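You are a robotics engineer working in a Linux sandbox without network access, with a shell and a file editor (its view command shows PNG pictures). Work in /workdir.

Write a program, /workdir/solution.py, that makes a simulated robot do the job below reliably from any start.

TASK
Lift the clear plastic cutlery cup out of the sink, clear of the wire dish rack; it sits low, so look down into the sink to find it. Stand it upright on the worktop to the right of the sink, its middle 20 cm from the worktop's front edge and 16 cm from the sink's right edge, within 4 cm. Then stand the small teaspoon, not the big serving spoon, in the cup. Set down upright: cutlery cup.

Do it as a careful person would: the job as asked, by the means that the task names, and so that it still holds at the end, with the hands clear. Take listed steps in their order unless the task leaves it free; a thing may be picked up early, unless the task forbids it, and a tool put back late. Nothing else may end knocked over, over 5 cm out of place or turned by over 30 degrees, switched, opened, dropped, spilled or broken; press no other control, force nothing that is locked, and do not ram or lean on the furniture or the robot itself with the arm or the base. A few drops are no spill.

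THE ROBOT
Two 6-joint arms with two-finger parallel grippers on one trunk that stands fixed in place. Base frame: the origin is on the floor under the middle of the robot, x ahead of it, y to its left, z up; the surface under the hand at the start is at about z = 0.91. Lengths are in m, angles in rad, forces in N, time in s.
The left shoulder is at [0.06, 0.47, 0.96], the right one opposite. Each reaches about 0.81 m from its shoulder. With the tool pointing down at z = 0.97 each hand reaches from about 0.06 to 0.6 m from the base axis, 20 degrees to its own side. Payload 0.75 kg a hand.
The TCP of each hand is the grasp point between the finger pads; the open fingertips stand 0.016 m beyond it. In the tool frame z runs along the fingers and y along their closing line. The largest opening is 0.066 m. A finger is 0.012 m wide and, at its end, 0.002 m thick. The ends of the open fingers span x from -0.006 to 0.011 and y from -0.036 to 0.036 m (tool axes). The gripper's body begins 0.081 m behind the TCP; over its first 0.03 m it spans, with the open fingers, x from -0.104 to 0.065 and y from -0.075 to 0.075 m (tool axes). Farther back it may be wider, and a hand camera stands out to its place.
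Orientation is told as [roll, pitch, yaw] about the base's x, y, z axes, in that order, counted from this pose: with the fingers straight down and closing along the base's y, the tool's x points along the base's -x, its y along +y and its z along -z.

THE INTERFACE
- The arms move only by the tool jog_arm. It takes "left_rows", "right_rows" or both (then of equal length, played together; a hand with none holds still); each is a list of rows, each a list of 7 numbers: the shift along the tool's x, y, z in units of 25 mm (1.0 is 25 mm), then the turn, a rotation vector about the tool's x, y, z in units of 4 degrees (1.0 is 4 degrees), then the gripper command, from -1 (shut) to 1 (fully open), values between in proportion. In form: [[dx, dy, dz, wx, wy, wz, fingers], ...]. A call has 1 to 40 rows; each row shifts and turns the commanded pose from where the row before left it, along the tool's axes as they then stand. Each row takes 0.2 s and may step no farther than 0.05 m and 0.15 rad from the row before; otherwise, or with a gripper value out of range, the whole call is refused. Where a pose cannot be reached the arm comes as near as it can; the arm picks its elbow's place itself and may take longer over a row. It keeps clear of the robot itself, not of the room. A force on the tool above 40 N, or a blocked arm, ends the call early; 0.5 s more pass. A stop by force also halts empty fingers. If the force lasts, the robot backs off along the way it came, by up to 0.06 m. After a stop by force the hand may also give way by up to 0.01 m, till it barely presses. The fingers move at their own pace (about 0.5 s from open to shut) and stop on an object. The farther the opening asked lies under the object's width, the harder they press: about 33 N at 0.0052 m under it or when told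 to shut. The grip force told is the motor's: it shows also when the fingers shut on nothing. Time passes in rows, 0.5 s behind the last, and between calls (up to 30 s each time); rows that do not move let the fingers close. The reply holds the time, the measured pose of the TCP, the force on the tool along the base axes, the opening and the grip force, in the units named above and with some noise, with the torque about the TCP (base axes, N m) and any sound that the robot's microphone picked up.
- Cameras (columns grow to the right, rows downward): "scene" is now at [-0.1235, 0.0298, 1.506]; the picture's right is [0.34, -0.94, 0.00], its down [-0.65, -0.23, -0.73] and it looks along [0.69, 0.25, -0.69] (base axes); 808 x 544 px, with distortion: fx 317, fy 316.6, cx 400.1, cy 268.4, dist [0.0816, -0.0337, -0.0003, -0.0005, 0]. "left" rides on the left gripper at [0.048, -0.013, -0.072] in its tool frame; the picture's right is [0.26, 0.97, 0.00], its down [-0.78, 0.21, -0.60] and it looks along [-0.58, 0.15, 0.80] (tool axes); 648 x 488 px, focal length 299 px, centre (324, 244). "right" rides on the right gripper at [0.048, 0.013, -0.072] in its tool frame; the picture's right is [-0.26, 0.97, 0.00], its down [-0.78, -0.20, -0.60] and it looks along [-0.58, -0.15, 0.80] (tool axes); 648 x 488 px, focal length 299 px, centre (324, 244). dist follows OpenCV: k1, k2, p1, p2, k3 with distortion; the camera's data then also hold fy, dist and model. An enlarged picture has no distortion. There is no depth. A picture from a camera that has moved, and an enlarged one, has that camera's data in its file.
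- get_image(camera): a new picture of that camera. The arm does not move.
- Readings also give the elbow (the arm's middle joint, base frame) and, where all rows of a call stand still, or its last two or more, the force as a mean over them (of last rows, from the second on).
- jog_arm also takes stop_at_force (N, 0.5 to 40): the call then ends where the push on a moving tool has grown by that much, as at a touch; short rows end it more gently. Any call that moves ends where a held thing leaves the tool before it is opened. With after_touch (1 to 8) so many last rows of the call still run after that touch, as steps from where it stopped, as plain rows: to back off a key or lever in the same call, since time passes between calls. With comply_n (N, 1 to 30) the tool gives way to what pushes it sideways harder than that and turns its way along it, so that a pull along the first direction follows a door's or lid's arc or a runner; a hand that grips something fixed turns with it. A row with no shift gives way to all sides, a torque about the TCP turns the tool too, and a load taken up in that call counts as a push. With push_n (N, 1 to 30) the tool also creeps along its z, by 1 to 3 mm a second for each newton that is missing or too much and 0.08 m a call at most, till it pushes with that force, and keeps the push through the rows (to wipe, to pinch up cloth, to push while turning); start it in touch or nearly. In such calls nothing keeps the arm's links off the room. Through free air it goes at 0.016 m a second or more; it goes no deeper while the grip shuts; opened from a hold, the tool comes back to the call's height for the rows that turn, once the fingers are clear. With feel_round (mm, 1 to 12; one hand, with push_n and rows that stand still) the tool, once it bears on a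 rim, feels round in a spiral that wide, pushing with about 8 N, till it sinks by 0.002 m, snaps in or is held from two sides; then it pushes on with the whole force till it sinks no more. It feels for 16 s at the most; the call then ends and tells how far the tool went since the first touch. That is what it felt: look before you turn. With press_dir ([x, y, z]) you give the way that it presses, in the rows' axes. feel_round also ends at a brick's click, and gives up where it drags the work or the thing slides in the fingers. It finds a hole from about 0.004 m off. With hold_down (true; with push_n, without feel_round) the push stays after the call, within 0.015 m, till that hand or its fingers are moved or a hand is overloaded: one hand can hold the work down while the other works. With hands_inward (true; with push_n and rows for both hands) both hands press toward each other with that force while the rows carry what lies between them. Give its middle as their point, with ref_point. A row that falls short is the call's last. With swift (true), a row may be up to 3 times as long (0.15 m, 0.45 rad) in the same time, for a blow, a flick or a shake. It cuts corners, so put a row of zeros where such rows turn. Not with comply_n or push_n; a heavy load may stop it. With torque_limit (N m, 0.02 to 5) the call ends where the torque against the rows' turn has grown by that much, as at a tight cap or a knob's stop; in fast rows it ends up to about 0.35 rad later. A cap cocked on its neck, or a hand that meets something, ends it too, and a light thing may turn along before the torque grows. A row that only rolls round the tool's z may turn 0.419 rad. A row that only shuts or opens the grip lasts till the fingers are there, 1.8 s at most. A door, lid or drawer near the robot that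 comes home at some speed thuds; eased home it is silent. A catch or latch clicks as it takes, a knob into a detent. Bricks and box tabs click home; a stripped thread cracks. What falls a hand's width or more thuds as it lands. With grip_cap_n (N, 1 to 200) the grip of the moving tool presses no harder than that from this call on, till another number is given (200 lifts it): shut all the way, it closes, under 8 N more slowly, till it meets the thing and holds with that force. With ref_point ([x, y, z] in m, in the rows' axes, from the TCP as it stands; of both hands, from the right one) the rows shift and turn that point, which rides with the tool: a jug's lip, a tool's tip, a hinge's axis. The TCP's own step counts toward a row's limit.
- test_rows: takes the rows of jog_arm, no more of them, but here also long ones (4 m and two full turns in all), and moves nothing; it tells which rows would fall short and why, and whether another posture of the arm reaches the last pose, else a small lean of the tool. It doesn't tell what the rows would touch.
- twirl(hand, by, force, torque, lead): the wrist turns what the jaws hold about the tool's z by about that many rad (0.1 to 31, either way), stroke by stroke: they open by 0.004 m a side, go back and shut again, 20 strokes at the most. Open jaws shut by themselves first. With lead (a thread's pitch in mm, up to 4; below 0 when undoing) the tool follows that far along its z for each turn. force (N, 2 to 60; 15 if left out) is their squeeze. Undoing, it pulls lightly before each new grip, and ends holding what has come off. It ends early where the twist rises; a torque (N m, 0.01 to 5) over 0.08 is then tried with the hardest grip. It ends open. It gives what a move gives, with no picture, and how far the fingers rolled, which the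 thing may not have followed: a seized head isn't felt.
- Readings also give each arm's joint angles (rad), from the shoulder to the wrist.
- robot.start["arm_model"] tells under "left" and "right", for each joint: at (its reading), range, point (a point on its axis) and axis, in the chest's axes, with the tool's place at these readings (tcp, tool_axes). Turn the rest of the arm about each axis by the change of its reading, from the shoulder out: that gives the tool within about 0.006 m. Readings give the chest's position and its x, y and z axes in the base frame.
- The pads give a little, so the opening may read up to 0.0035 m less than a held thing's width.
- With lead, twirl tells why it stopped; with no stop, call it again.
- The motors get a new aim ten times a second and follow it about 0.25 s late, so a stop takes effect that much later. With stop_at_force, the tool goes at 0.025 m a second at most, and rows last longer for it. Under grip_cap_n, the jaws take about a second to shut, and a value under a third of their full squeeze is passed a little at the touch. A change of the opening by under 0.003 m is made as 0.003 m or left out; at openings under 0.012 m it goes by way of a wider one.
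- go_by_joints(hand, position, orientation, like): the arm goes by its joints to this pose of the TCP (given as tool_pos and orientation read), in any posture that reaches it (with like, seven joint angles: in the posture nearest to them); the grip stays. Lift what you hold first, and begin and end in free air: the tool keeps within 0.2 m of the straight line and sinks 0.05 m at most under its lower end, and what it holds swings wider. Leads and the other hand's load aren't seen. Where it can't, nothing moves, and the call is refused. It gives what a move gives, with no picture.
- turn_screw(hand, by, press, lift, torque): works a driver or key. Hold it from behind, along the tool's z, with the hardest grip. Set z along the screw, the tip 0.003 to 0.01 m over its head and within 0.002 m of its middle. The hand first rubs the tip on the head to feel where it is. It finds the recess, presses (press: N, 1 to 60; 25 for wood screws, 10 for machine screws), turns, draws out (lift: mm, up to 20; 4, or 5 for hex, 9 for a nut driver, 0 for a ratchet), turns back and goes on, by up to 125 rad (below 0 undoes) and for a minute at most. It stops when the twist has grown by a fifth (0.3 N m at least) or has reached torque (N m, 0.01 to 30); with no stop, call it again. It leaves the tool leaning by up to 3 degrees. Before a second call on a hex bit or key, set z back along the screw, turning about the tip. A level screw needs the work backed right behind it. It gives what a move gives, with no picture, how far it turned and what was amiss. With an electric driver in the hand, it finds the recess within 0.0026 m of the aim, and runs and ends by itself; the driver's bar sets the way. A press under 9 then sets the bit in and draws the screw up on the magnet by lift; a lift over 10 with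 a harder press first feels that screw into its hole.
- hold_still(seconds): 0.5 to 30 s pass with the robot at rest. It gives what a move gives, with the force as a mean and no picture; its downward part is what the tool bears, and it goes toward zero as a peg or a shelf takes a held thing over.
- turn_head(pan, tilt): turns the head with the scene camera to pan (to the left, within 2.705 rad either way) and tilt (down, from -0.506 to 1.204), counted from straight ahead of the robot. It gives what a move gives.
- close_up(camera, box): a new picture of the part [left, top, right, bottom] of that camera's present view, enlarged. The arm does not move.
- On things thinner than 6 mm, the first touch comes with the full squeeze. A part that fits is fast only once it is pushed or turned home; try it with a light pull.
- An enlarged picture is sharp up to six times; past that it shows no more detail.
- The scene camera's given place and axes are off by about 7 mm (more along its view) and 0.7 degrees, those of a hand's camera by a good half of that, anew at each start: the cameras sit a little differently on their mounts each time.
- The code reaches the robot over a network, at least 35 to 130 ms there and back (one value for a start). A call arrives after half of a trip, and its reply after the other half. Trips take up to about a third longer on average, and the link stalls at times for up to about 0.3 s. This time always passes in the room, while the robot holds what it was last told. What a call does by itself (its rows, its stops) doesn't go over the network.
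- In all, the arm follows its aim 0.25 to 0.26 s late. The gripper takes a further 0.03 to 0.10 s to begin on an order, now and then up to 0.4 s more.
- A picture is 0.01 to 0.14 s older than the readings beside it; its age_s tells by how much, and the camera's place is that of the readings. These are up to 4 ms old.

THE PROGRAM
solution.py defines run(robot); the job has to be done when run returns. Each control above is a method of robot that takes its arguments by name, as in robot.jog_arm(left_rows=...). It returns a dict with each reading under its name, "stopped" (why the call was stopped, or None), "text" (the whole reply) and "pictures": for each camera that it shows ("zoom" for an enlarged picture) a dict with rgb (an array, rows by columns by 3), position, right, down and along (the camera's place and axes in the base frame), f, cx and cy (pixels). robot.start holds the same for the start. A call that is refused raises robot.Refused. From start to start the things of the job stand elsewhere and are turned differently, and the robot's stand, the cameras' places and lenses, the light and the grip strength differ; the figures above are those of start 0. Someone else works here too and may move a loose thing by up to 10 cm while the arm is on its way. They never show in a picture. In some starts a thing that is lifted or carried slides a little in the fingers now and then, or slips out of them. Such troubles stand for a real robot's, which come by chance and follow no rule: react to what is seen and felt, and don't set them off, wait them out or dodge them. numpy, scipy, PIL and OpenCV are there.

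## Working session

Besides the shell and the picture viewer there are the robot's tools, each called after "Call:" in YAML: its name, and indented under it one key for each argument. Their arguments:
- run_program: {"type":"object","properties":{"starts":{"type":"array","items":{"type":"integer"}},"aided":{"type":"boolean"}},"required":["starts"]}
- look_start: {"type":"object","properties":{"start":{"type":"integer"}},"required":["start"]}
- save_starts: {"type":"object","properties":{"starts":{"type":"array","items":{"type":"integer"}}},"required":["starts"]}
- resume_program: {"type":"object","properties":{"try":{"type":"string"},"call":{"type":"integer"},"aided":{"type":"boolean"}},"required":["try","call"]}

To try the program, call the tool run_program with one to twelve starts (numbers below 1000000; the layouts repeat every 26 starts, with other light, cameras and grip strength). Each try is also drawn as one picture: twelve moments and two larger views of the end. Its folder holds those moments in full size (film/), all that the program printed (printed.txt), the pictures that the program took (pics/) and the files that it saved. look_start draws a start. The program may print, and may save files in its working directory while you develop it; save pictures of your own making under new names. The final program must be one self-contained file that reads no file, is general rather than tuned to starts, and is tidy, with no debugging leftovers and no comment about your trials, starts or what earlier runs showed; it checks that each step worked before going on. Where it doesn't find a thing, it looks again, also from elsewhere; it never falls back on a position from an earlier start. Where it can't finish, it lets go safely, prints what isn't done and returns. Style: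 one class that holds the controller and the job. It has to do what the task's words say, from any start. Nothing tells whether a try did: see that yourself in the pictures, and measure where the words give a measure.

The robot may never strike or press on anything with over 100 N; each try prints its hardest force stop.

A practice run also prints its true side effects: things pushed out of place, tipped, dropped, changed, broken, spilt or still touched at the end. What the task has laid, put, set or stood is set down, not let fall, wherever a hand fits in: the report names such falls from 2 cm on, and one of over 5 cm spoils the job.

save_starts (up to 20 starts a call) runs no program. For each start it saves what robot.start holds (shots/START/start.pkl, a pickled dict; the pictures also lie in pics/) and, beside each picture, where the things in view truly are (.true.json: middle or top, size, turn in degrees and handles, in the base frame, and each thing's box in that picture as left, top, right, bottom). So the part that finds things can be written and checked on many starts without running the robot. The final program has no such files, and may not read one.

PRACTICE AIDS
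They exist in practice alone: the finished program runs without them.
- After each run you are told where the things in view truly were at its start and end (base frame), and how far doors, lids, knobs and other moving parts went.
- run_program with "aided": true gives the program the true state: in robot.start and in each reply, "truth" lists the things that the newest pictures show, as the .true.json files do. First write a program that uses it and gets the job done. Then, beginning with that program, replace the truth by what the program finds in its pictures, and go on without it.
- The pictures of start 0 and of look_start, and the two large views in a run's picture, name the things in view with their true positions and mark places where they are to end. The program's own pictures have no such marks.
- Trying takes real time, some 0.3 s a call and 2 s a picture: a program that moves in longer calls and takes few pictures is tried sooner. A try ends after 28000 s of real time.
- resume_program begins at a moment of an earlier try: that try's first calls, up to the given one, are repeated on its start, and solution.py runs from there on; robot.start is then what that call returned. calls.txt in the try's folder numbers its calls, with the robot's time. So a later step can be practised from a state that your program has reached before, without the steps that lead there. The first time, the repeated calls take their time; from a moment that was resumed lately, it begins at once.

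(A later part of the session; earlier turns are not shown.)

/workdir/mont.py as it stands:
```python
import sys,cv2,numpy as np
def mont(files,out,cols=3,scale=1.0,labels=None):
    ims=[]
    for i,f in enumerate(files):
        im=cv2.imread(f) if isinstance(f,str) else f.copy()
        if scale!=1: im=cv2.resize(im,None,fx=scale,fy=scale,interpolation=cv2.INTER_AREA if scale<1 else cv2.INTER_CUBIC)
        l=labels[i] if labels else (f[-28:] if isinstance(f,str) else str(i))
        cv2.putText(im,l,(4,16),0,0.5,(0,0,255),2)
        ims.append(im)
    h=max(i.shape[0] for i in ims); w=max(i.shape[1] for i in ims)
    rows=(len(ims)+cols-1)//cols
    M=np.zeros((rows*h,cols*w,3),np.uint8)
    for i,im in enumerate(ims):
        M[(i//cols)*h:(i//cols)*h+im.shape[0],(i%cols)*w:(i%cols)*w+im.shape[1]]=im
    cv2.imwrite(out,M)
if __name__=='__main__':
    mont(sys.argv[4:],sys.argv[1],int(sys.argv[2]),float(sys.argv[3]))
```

View /workdir/v/a.png

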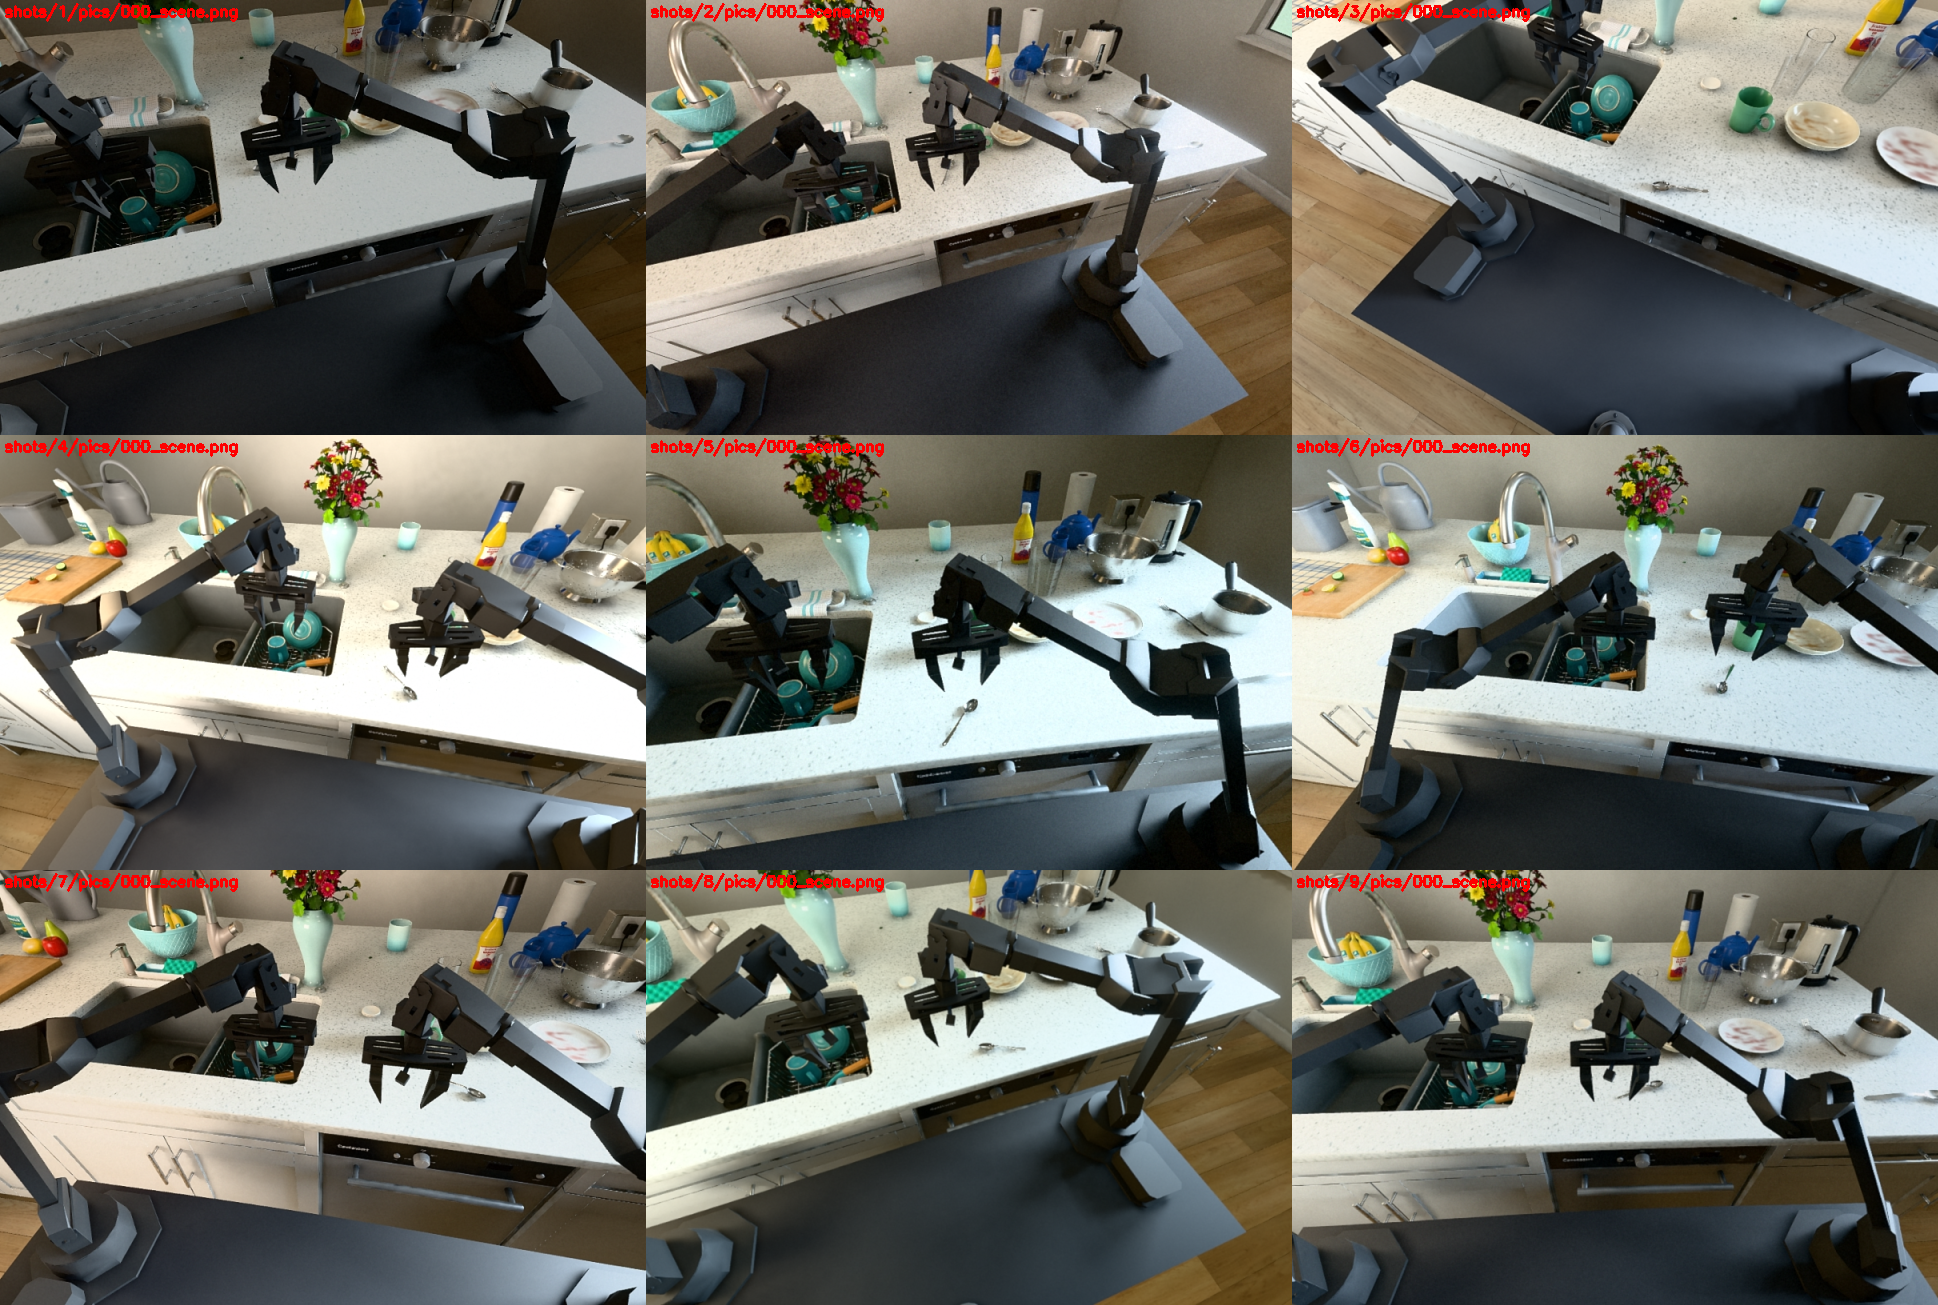

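View /workdir/v/b.png

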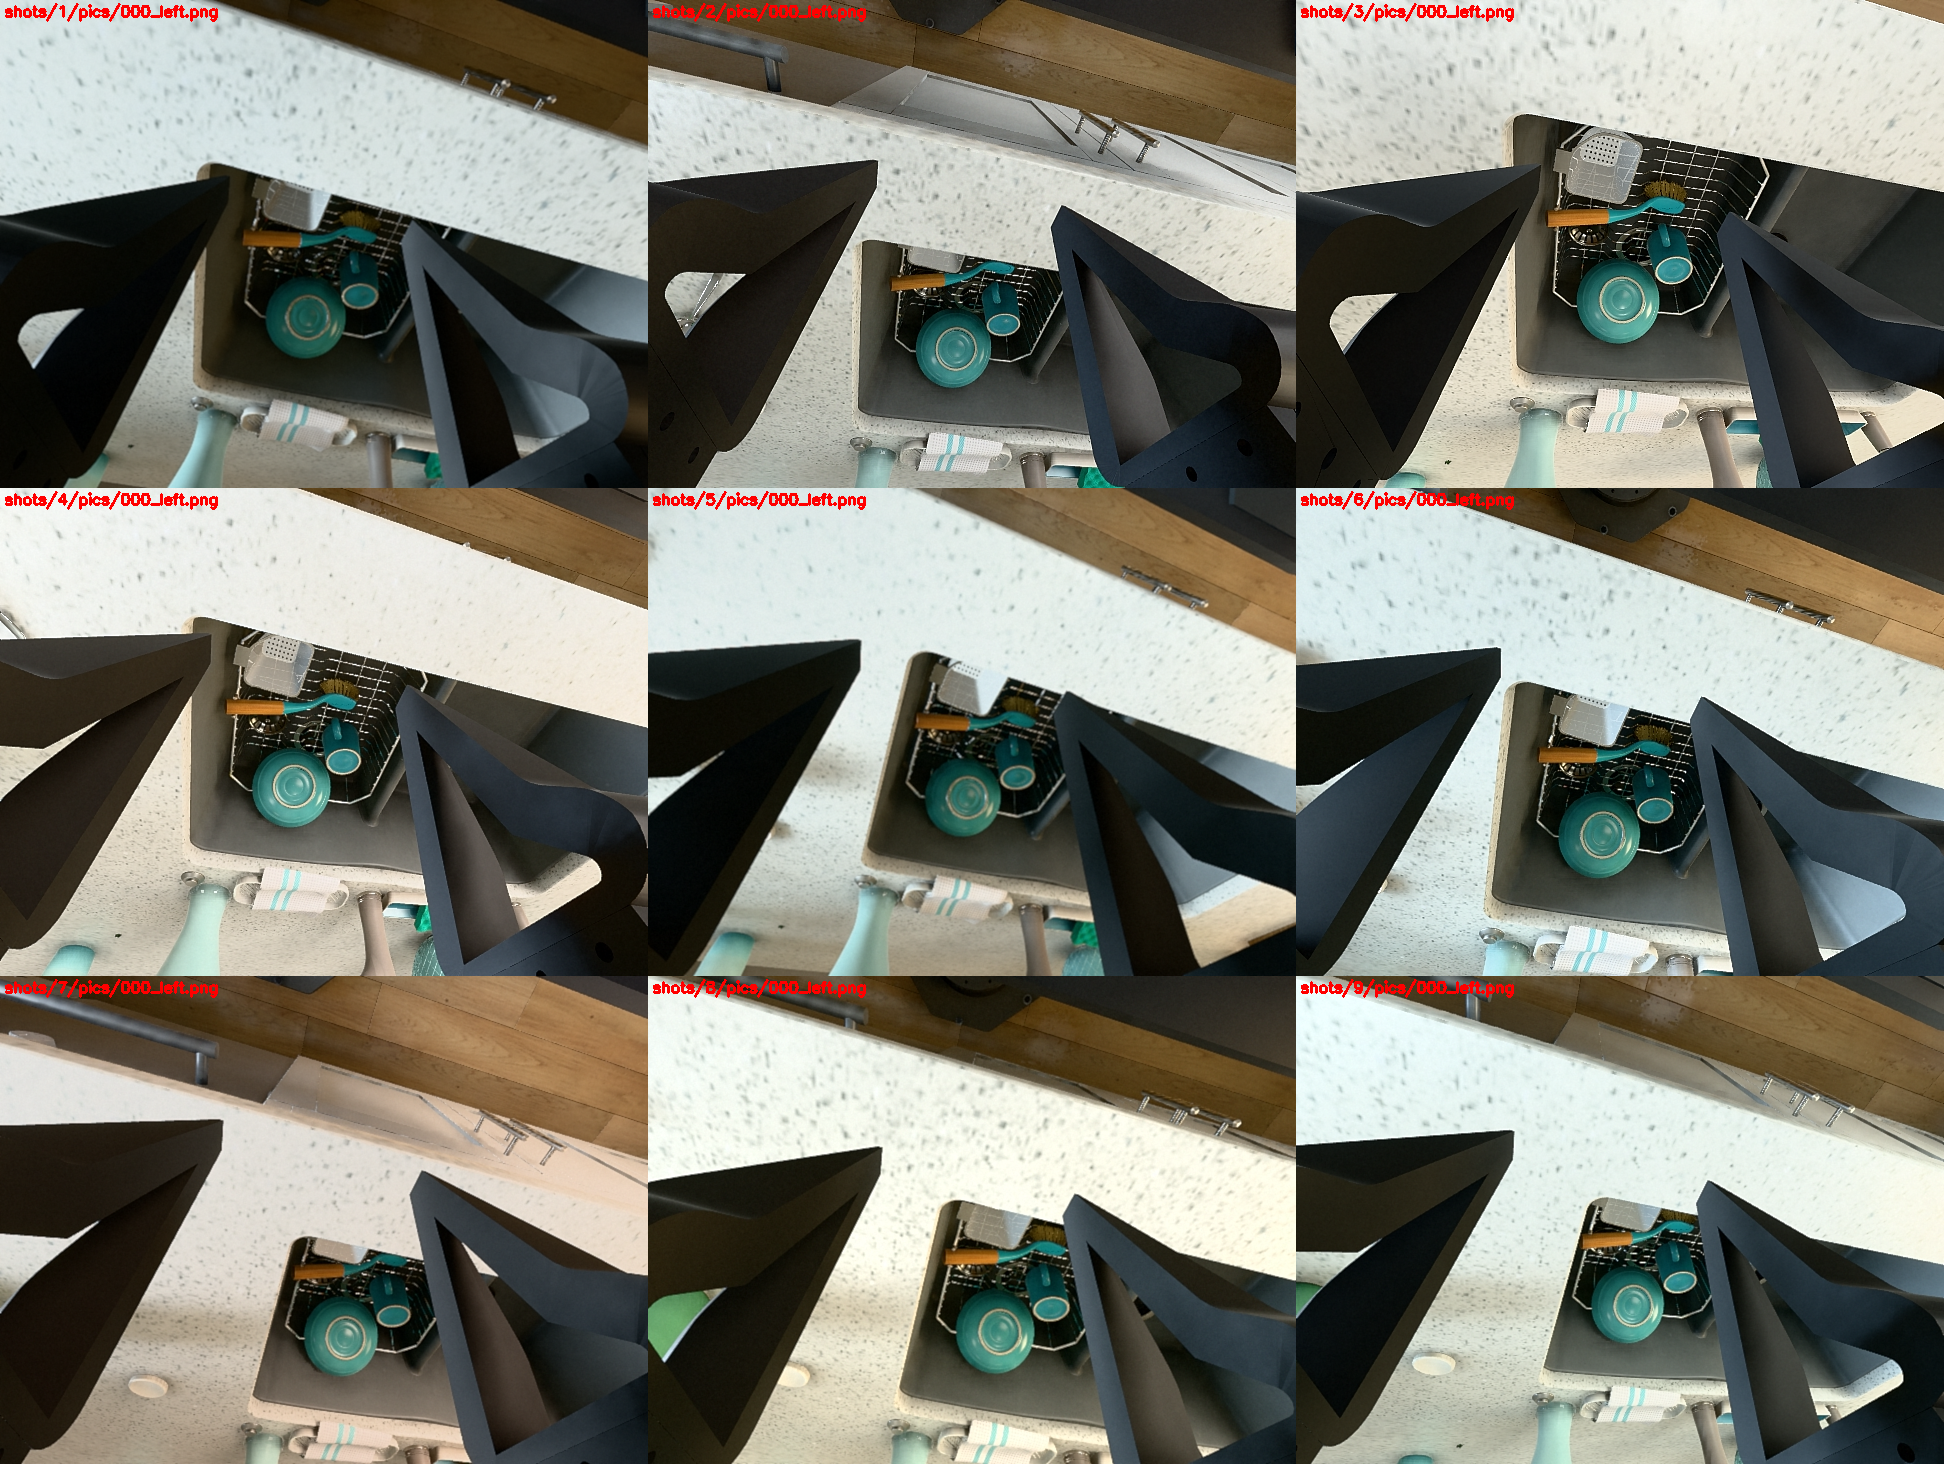

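View /workdir/v/c.png

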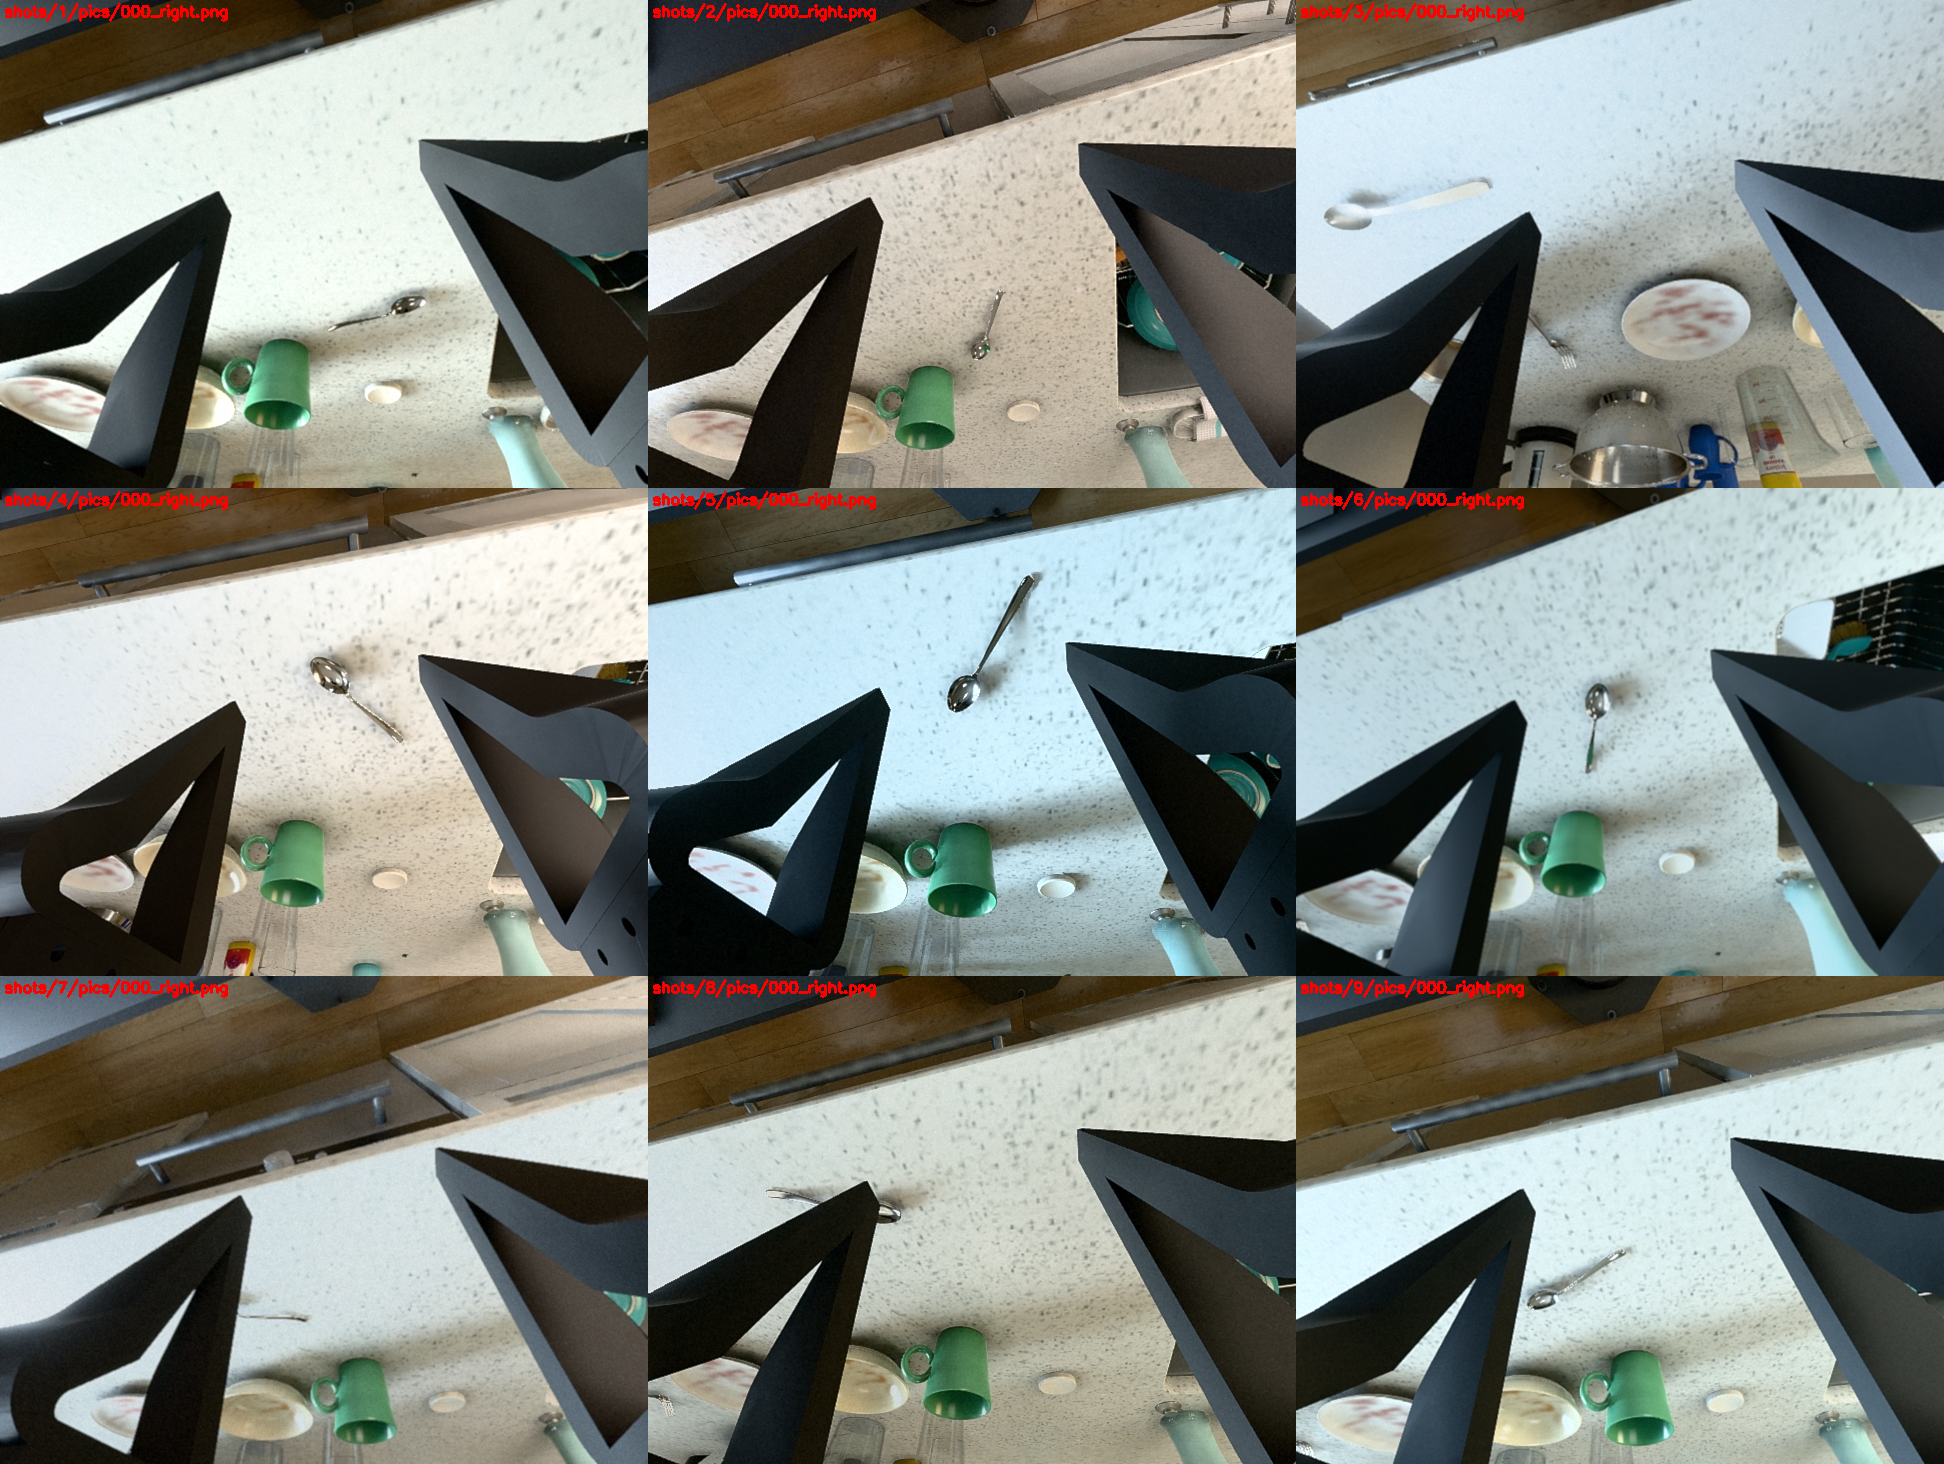

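```bash
cd /workdir; cat > base.py <<'E'
import numpy as np, cv2, pickle, time
from scipy.spatial.transform import Rotation as Rot
R0=np.diag([-1.,1,-1])
def ori2R(o): return Rot.from_euler('xyz',o).as_matrix()@R0
def R2ori(R): return Rot.from_matrix(R@R0).as_euler('xyz')
class B:
    def __init__(s,robot):
        s.r=robot; s.last=robot.start; s.grip={'left':1.,'right':1.}; s.log=[]
        s.cmd={h:s.pose(h) for h in ('left','right')}
    def pose(s,h): return np.array(s.last[h+'_tool_pos']),ori2R(s.last[h+'_orientation'])
    def rows(s,h,p,R,step=0.03,ang=0.12,frm=None):
        p0,Ra=frm or s.cmd[h]
        rv=Rot.from_matrix(Ra.T@R).as_rotvec()
        n=int(max(1,np.ceil(np.linalg.norm(p-p0)/step),np.ceil(np.linalg.norm(rv)/ang)))
        out=[];Rc=Ra
        for i in range(n):
            out.append(list(Rc.T@(p-p0)/n/0.025)+list(rv/n/np.radians(4))+[s.grip[h]])
            Rc=Rc@Rot.from_rotvec(rv/n).as_matrix()
        return [[float(x) for x in r] for r in out]
    def move(s,h,p,R,step=0.03,meas=False,**k):
        p=np.array(p,float)
        rows=s.rows(h,p,R,step,frm=s.pose(h) if meas else None)
        t=time.time()
        s.last=s.r.jog_arm(**{h+'_rows':rows},**k); s.cmd[h]=(p,R)
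        pm,Rm=s.pose(h)
        print('move',h,p.round(4),'err',((pm-p)*1000).round(1),np.degrees(Rot.from_matrix(Rm@R.T).as_rotvec()).round(2),'F',s.last[h+'_ft_force'],'t',s.last['time_s'],s.last['stopped'],list(s.last.get('pictures',{})),round(time.time()-t,1))
        return s.last
    def pic(s,c,tag=''):
        t=time.time()
        r=s.r.get_image(camera=c); s.log.append((tag,c,r)); print('pic',round(time.time()-t,1)); return r
    def zoom(s,c,box,tag=''):
        r=s.r.close_up(camera=c,box=box); s.log.append((tag,'zoom',r)); return r
    def save(s): pickle.dump(s.log,open('log.pkl','wb'))
E
cat > e1.py <<'E'
def run(robot):
    b=B(robot)
    r=b.move('left',[0.40,0.2,1.10],ori2R([0,0,0])); print(r['text']); print(r.keys())
    r=b.pic('left'); print(r['text']); print(r.keys())
    for i in range(2):
        r=b.last=robot.jog_arm(left_rows=[[0,0,0,0,0,0,1]]); print(r['left_tool_pos'],r['left_orientation'],r['time_s'])
    b.move('right',[0.3,-0.35,1.12],ori2R([0,0,0]))
    b.move('left',[0.48,0.2,1.05],ori2R([0,0,0])); b.pic('left')
    b.move('left',[0.48,0.2,1.0],ori2R([0,0.35,0])); b.pic('left')
    b.zoom('left',[160,60,484,304])
    b.move('left',[0.48,0.25,0.95],ori2R([0,0,-1.57])); b.pic('left');b.pic('scene')
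    b.move('left',[0.5,0.25,0.87],ori2R([0,0,-1.57])); b.pic('left');b.pic('scene')
    print(robot.test_rows(left_rows=[[-10,0,0,0,0,0,1]])['text'])
    b.save()
E
cat base.py e1.py > solution.py
```

```text
(no output)
```

Call:
run_program:
  starts: [0]
  aided: true

```text
start 0: the program ran to its end; ended at 13 s after 17 calls; force stops 0; side effects: none; picture: runs/003_start0/film.png
truly, at the start (base frame, m): cutlery cup middle [0.468, 0.162, 0.709], turned -95.0 degrees; teaspoon middle [0.361, -0.143, 0.917], turned -171.0 degrees; dishwasher power button middle [0.292, -0.205, 0.771], slid to -0.0 (shut 0.0, open 0.002); dishwasher program dial middle [0.283, -0.265, 0.777], turned to 0.0 degrees (shut 0.0, open 240.0); green mug middle [0.601, -0.246, 0.955], turned -120.0 degrees
truly, at the end (base frame, m): cutlery cup middle [0.468, 0.162, 0.709], turned -95.0 degrees; right worktop top [0.58, -0.63, 0.91], turned -90.0 degrees; teaspoon middle [0.361, -0.143, 0.917], turned -171.0 degrees; cutlery cup top [0.471, 0.169, 0.66], turned -90.0 degrees; dish brush middle [0.546, 0.223, 0.722], turned -89.0 degrees; wire dish rack middle [0.593, 0.273, 0.705], turned -89.0 degrees; mug middle [0.646, 0.337, 0.701], turned -152.0 degrees; sink strainer middle [0.637, 0.173, 0.671], turned -90.0 degrees; shallow bowl middle [0.749, 0.255, 0.754], turned -89.0 degrees; dishwasher program dial middle [0.283, -0.265, 0.777], turned to 0.0 degrees (shut 0.0, open 240.0); green mug middle [0.601, -0.246, 0.955], turned -120.0 degrees; dishwasher power button middle [0.292, -0.205, 0.771], slid to -0.0 (shut 0.0, open 0.002); ribbed tray middle [0.887, 0.289, 0.918], turned -89.0 degrees; cream bowl middle [0.64, -0.41, 0.932],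 turned -90.0 degrees; dishwasher start button middle [0.292, -0.545, 0.771], slid to -0.0 (shut 0.0, open 0.002); striped dishcloth middle [0.897, 0.29, 0.921], its own corners [[0.978, 0.208, 0.911], [0.979, 0.215, 0.913], [0.973, 0.214, 0.914], [0.971, 0.211, 0.917]], 24% lying open
truly, parts that move: dishwasher power button slides from 0 (shut) to 2 (open) mm: -0 at the start, -0 to -0 on the way, -0 at the end; dishwasher program dial turns from 0 (shut) to 240 (open) degrees: 0 at the start, 0 to 0 on the way, 0 at the end; dishwasher start button slides from 0 (shut) to 2 (open) mm: -0 at the start, -0 to -0 on the way, -0 at the end; disposer button slides from 0 (shut) to 5 (open) mm: -0 at the start, -0 to -0 on the way, -0 at the end; tap lever turns from 0 (shut) to 30 (open) degrees: -0 at the start, -0 to -0 on the way, -0 at the end
move left [0.4 0.2 1.1] err [-2.2  0.6  2.7] [-0.46 -0.11 -0.  ] F [-15.6, 12.8, -11.8] t 1.8 None [] 1.5
time_s: 1.8
left_tool_pos: [0.3978, 0.2006, 1.1027]
left_orientation: [-0.008, -0.002, 0.0]
left_ft_force: [-15.6, 12.8, -11.8]
left_moment: [-0.19, -0.23, 0.06]
left_opening: 0.0659
left_gripper_force: 0.0
left_joint angles: [0.67, 0.276, 0.0, 1.059, 0.007, 1.801, 0.67]
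left_elbow: [0.1691, 0.3841, 1.2321]
right_tool_pos: [0.28, -0.0775, 1.0973]
right_orientation: [-0.01, 0.005, 0.0]
right_ft_force: [3.6, 6.5, 5.6]
right_moment: [-0.38, 0.12, 0.01]
right_opening: 0.0659
right_gripper_force: 0.0
right_joint angles: [1.059, 0.365, 0.0, 0.942, 0.0, 1.847, 1.059]
right_elbow: [0.14, -0.3277, 1.2188]
left joints allow a turn about the tool's z of: [3.665, -2.269]
chest position: [-0.0, 0.0001, 0.9601]
chest axes: [[1.0, 0.0, 0.0], [0.0, 1.0, 0.0], [0.0, 0.0, 1.0]]
head pan, tilt: [0.344, 0.754]
dict_keys(['stopped', 'text', 'time_s', 'left_tool_pos', 'left_orientation', 'left_ft_force', 'left_moment', 'left_opening', 'left_gripper_force', 'left_joint angles', 'left_elbow', 'right_tool_pos', 'right_orientation', 'right_ft_force', 'right_moment', 'right_opening', 'right_gripper_force', 'right_joint angles', 'right_elbow', "left joints allow a turn about the tool's z of", 'chest position', 'chest axes', 'head pan, tilt', 'truth', 'pictures'])
pic 0.8
taken
dict_keys(['stopped', 'text', 'taken', 'truth', 'pictures'])
[0.3988, 0.2011, 1.1024] [-0.008, -0.002, 0.0] 2.6
[0.399, 0.2011, 1.1025] [-0.01, -0.002, 0.0] 3.4
move right [ 0.3  -0.35  1.12] err [ 1.7  0.1 -2.2] [ 0.29  0.29 -0.  ] F [10.7, 5.4, 7.1] t 6.0 None [] 1.8
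move left [0.48 0.2  1.05] err [-2.  -1.1  2.7] [-0.52  0.11  0.  ] F [-22.6, 14.5, -11.8] t 7.3 None [] 1.5
pic 0.8
move left [0.48 0.2  1.  ] err [-0.2 -1.8  2. ] [-0.59 -0.34 -0.19] F [-22.8, 12.0, -7.3] t 8.5 None [] 1.2
pic 0.8
move left [0.48 0.25 0.95] err [ -0.5  -2.2 -12.7] [0.28 1.72 0.23] F [19.1, -11.6, 0.4] t 12.0 None [] 2.6
pic 1.3
pic 1.0
move left [0.5  0.25 0.87] err [-0.8 -3.8  6.4] [-0.69 -0.17  0.17] F [3.6, -2.0, 6.0] t 13.3 None [] 0.9
pic 0.7
pic 1.1
left hand would fall short: row 1 (row 1: the arm is stretched; short by 0.07 m and 0.0 rad; no clear posture reaches the last pose from here; it does with the tool turned by [-0.367, -0.367, 0.0] rad about the base axes)
```

```bash
cd /workdir; ls -R runs/003_start0 | head -70; cat runs/003_start0/calls.txt; python3 mont.py v/a.png 3 1 $(ls runs/003_start0/pics/*.png | grep -v /000_)
```

```text
runs/003_start0:
calls.txt
film
film.png
log.pkl
pics
printed.txt
solution.py

runs/003_start0/film:
00_0s.png
01_0s.png
02_6s.png
03_6s.png
04_12s.png
05_12s.png
06_12s.png
07_12s.png
08_13s.png
09_13s.png
10_13s.png
11_13s.png

runs/003_start0/pics:
000_left.json
000_left.png
000_right.json
000_right.png
000_scene.json
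000_scene.png
002_left.json
002_left.png
008_left.json
008_left.png
010_left.json
010_left.png
011_zoom.json
011_zoom.png
014_left.json
014_left.png
015_scene.json
015_scene.png
017_left.json
017_left.png
018_scene.json
018_scene.png
1 1.8 s jog_arm
2 1.8 s get_image
3 2.6 s jog_arm
4 3.4 s jog_arm
5 6.0 s jog_arm
6 7.3 s jog_arm
7 7.4 s get_image
8 8.5 s jog_arm
9 8.6 s get_image
10 8.6 s close_up
11 12.0 s jog_arm
12 12.1 s get_image
13 12.1 s get_image
14 13.3 s jog_arm
15 13.3 s get_image
16 13.4 s get_image
17 13.4 s test_rows
```

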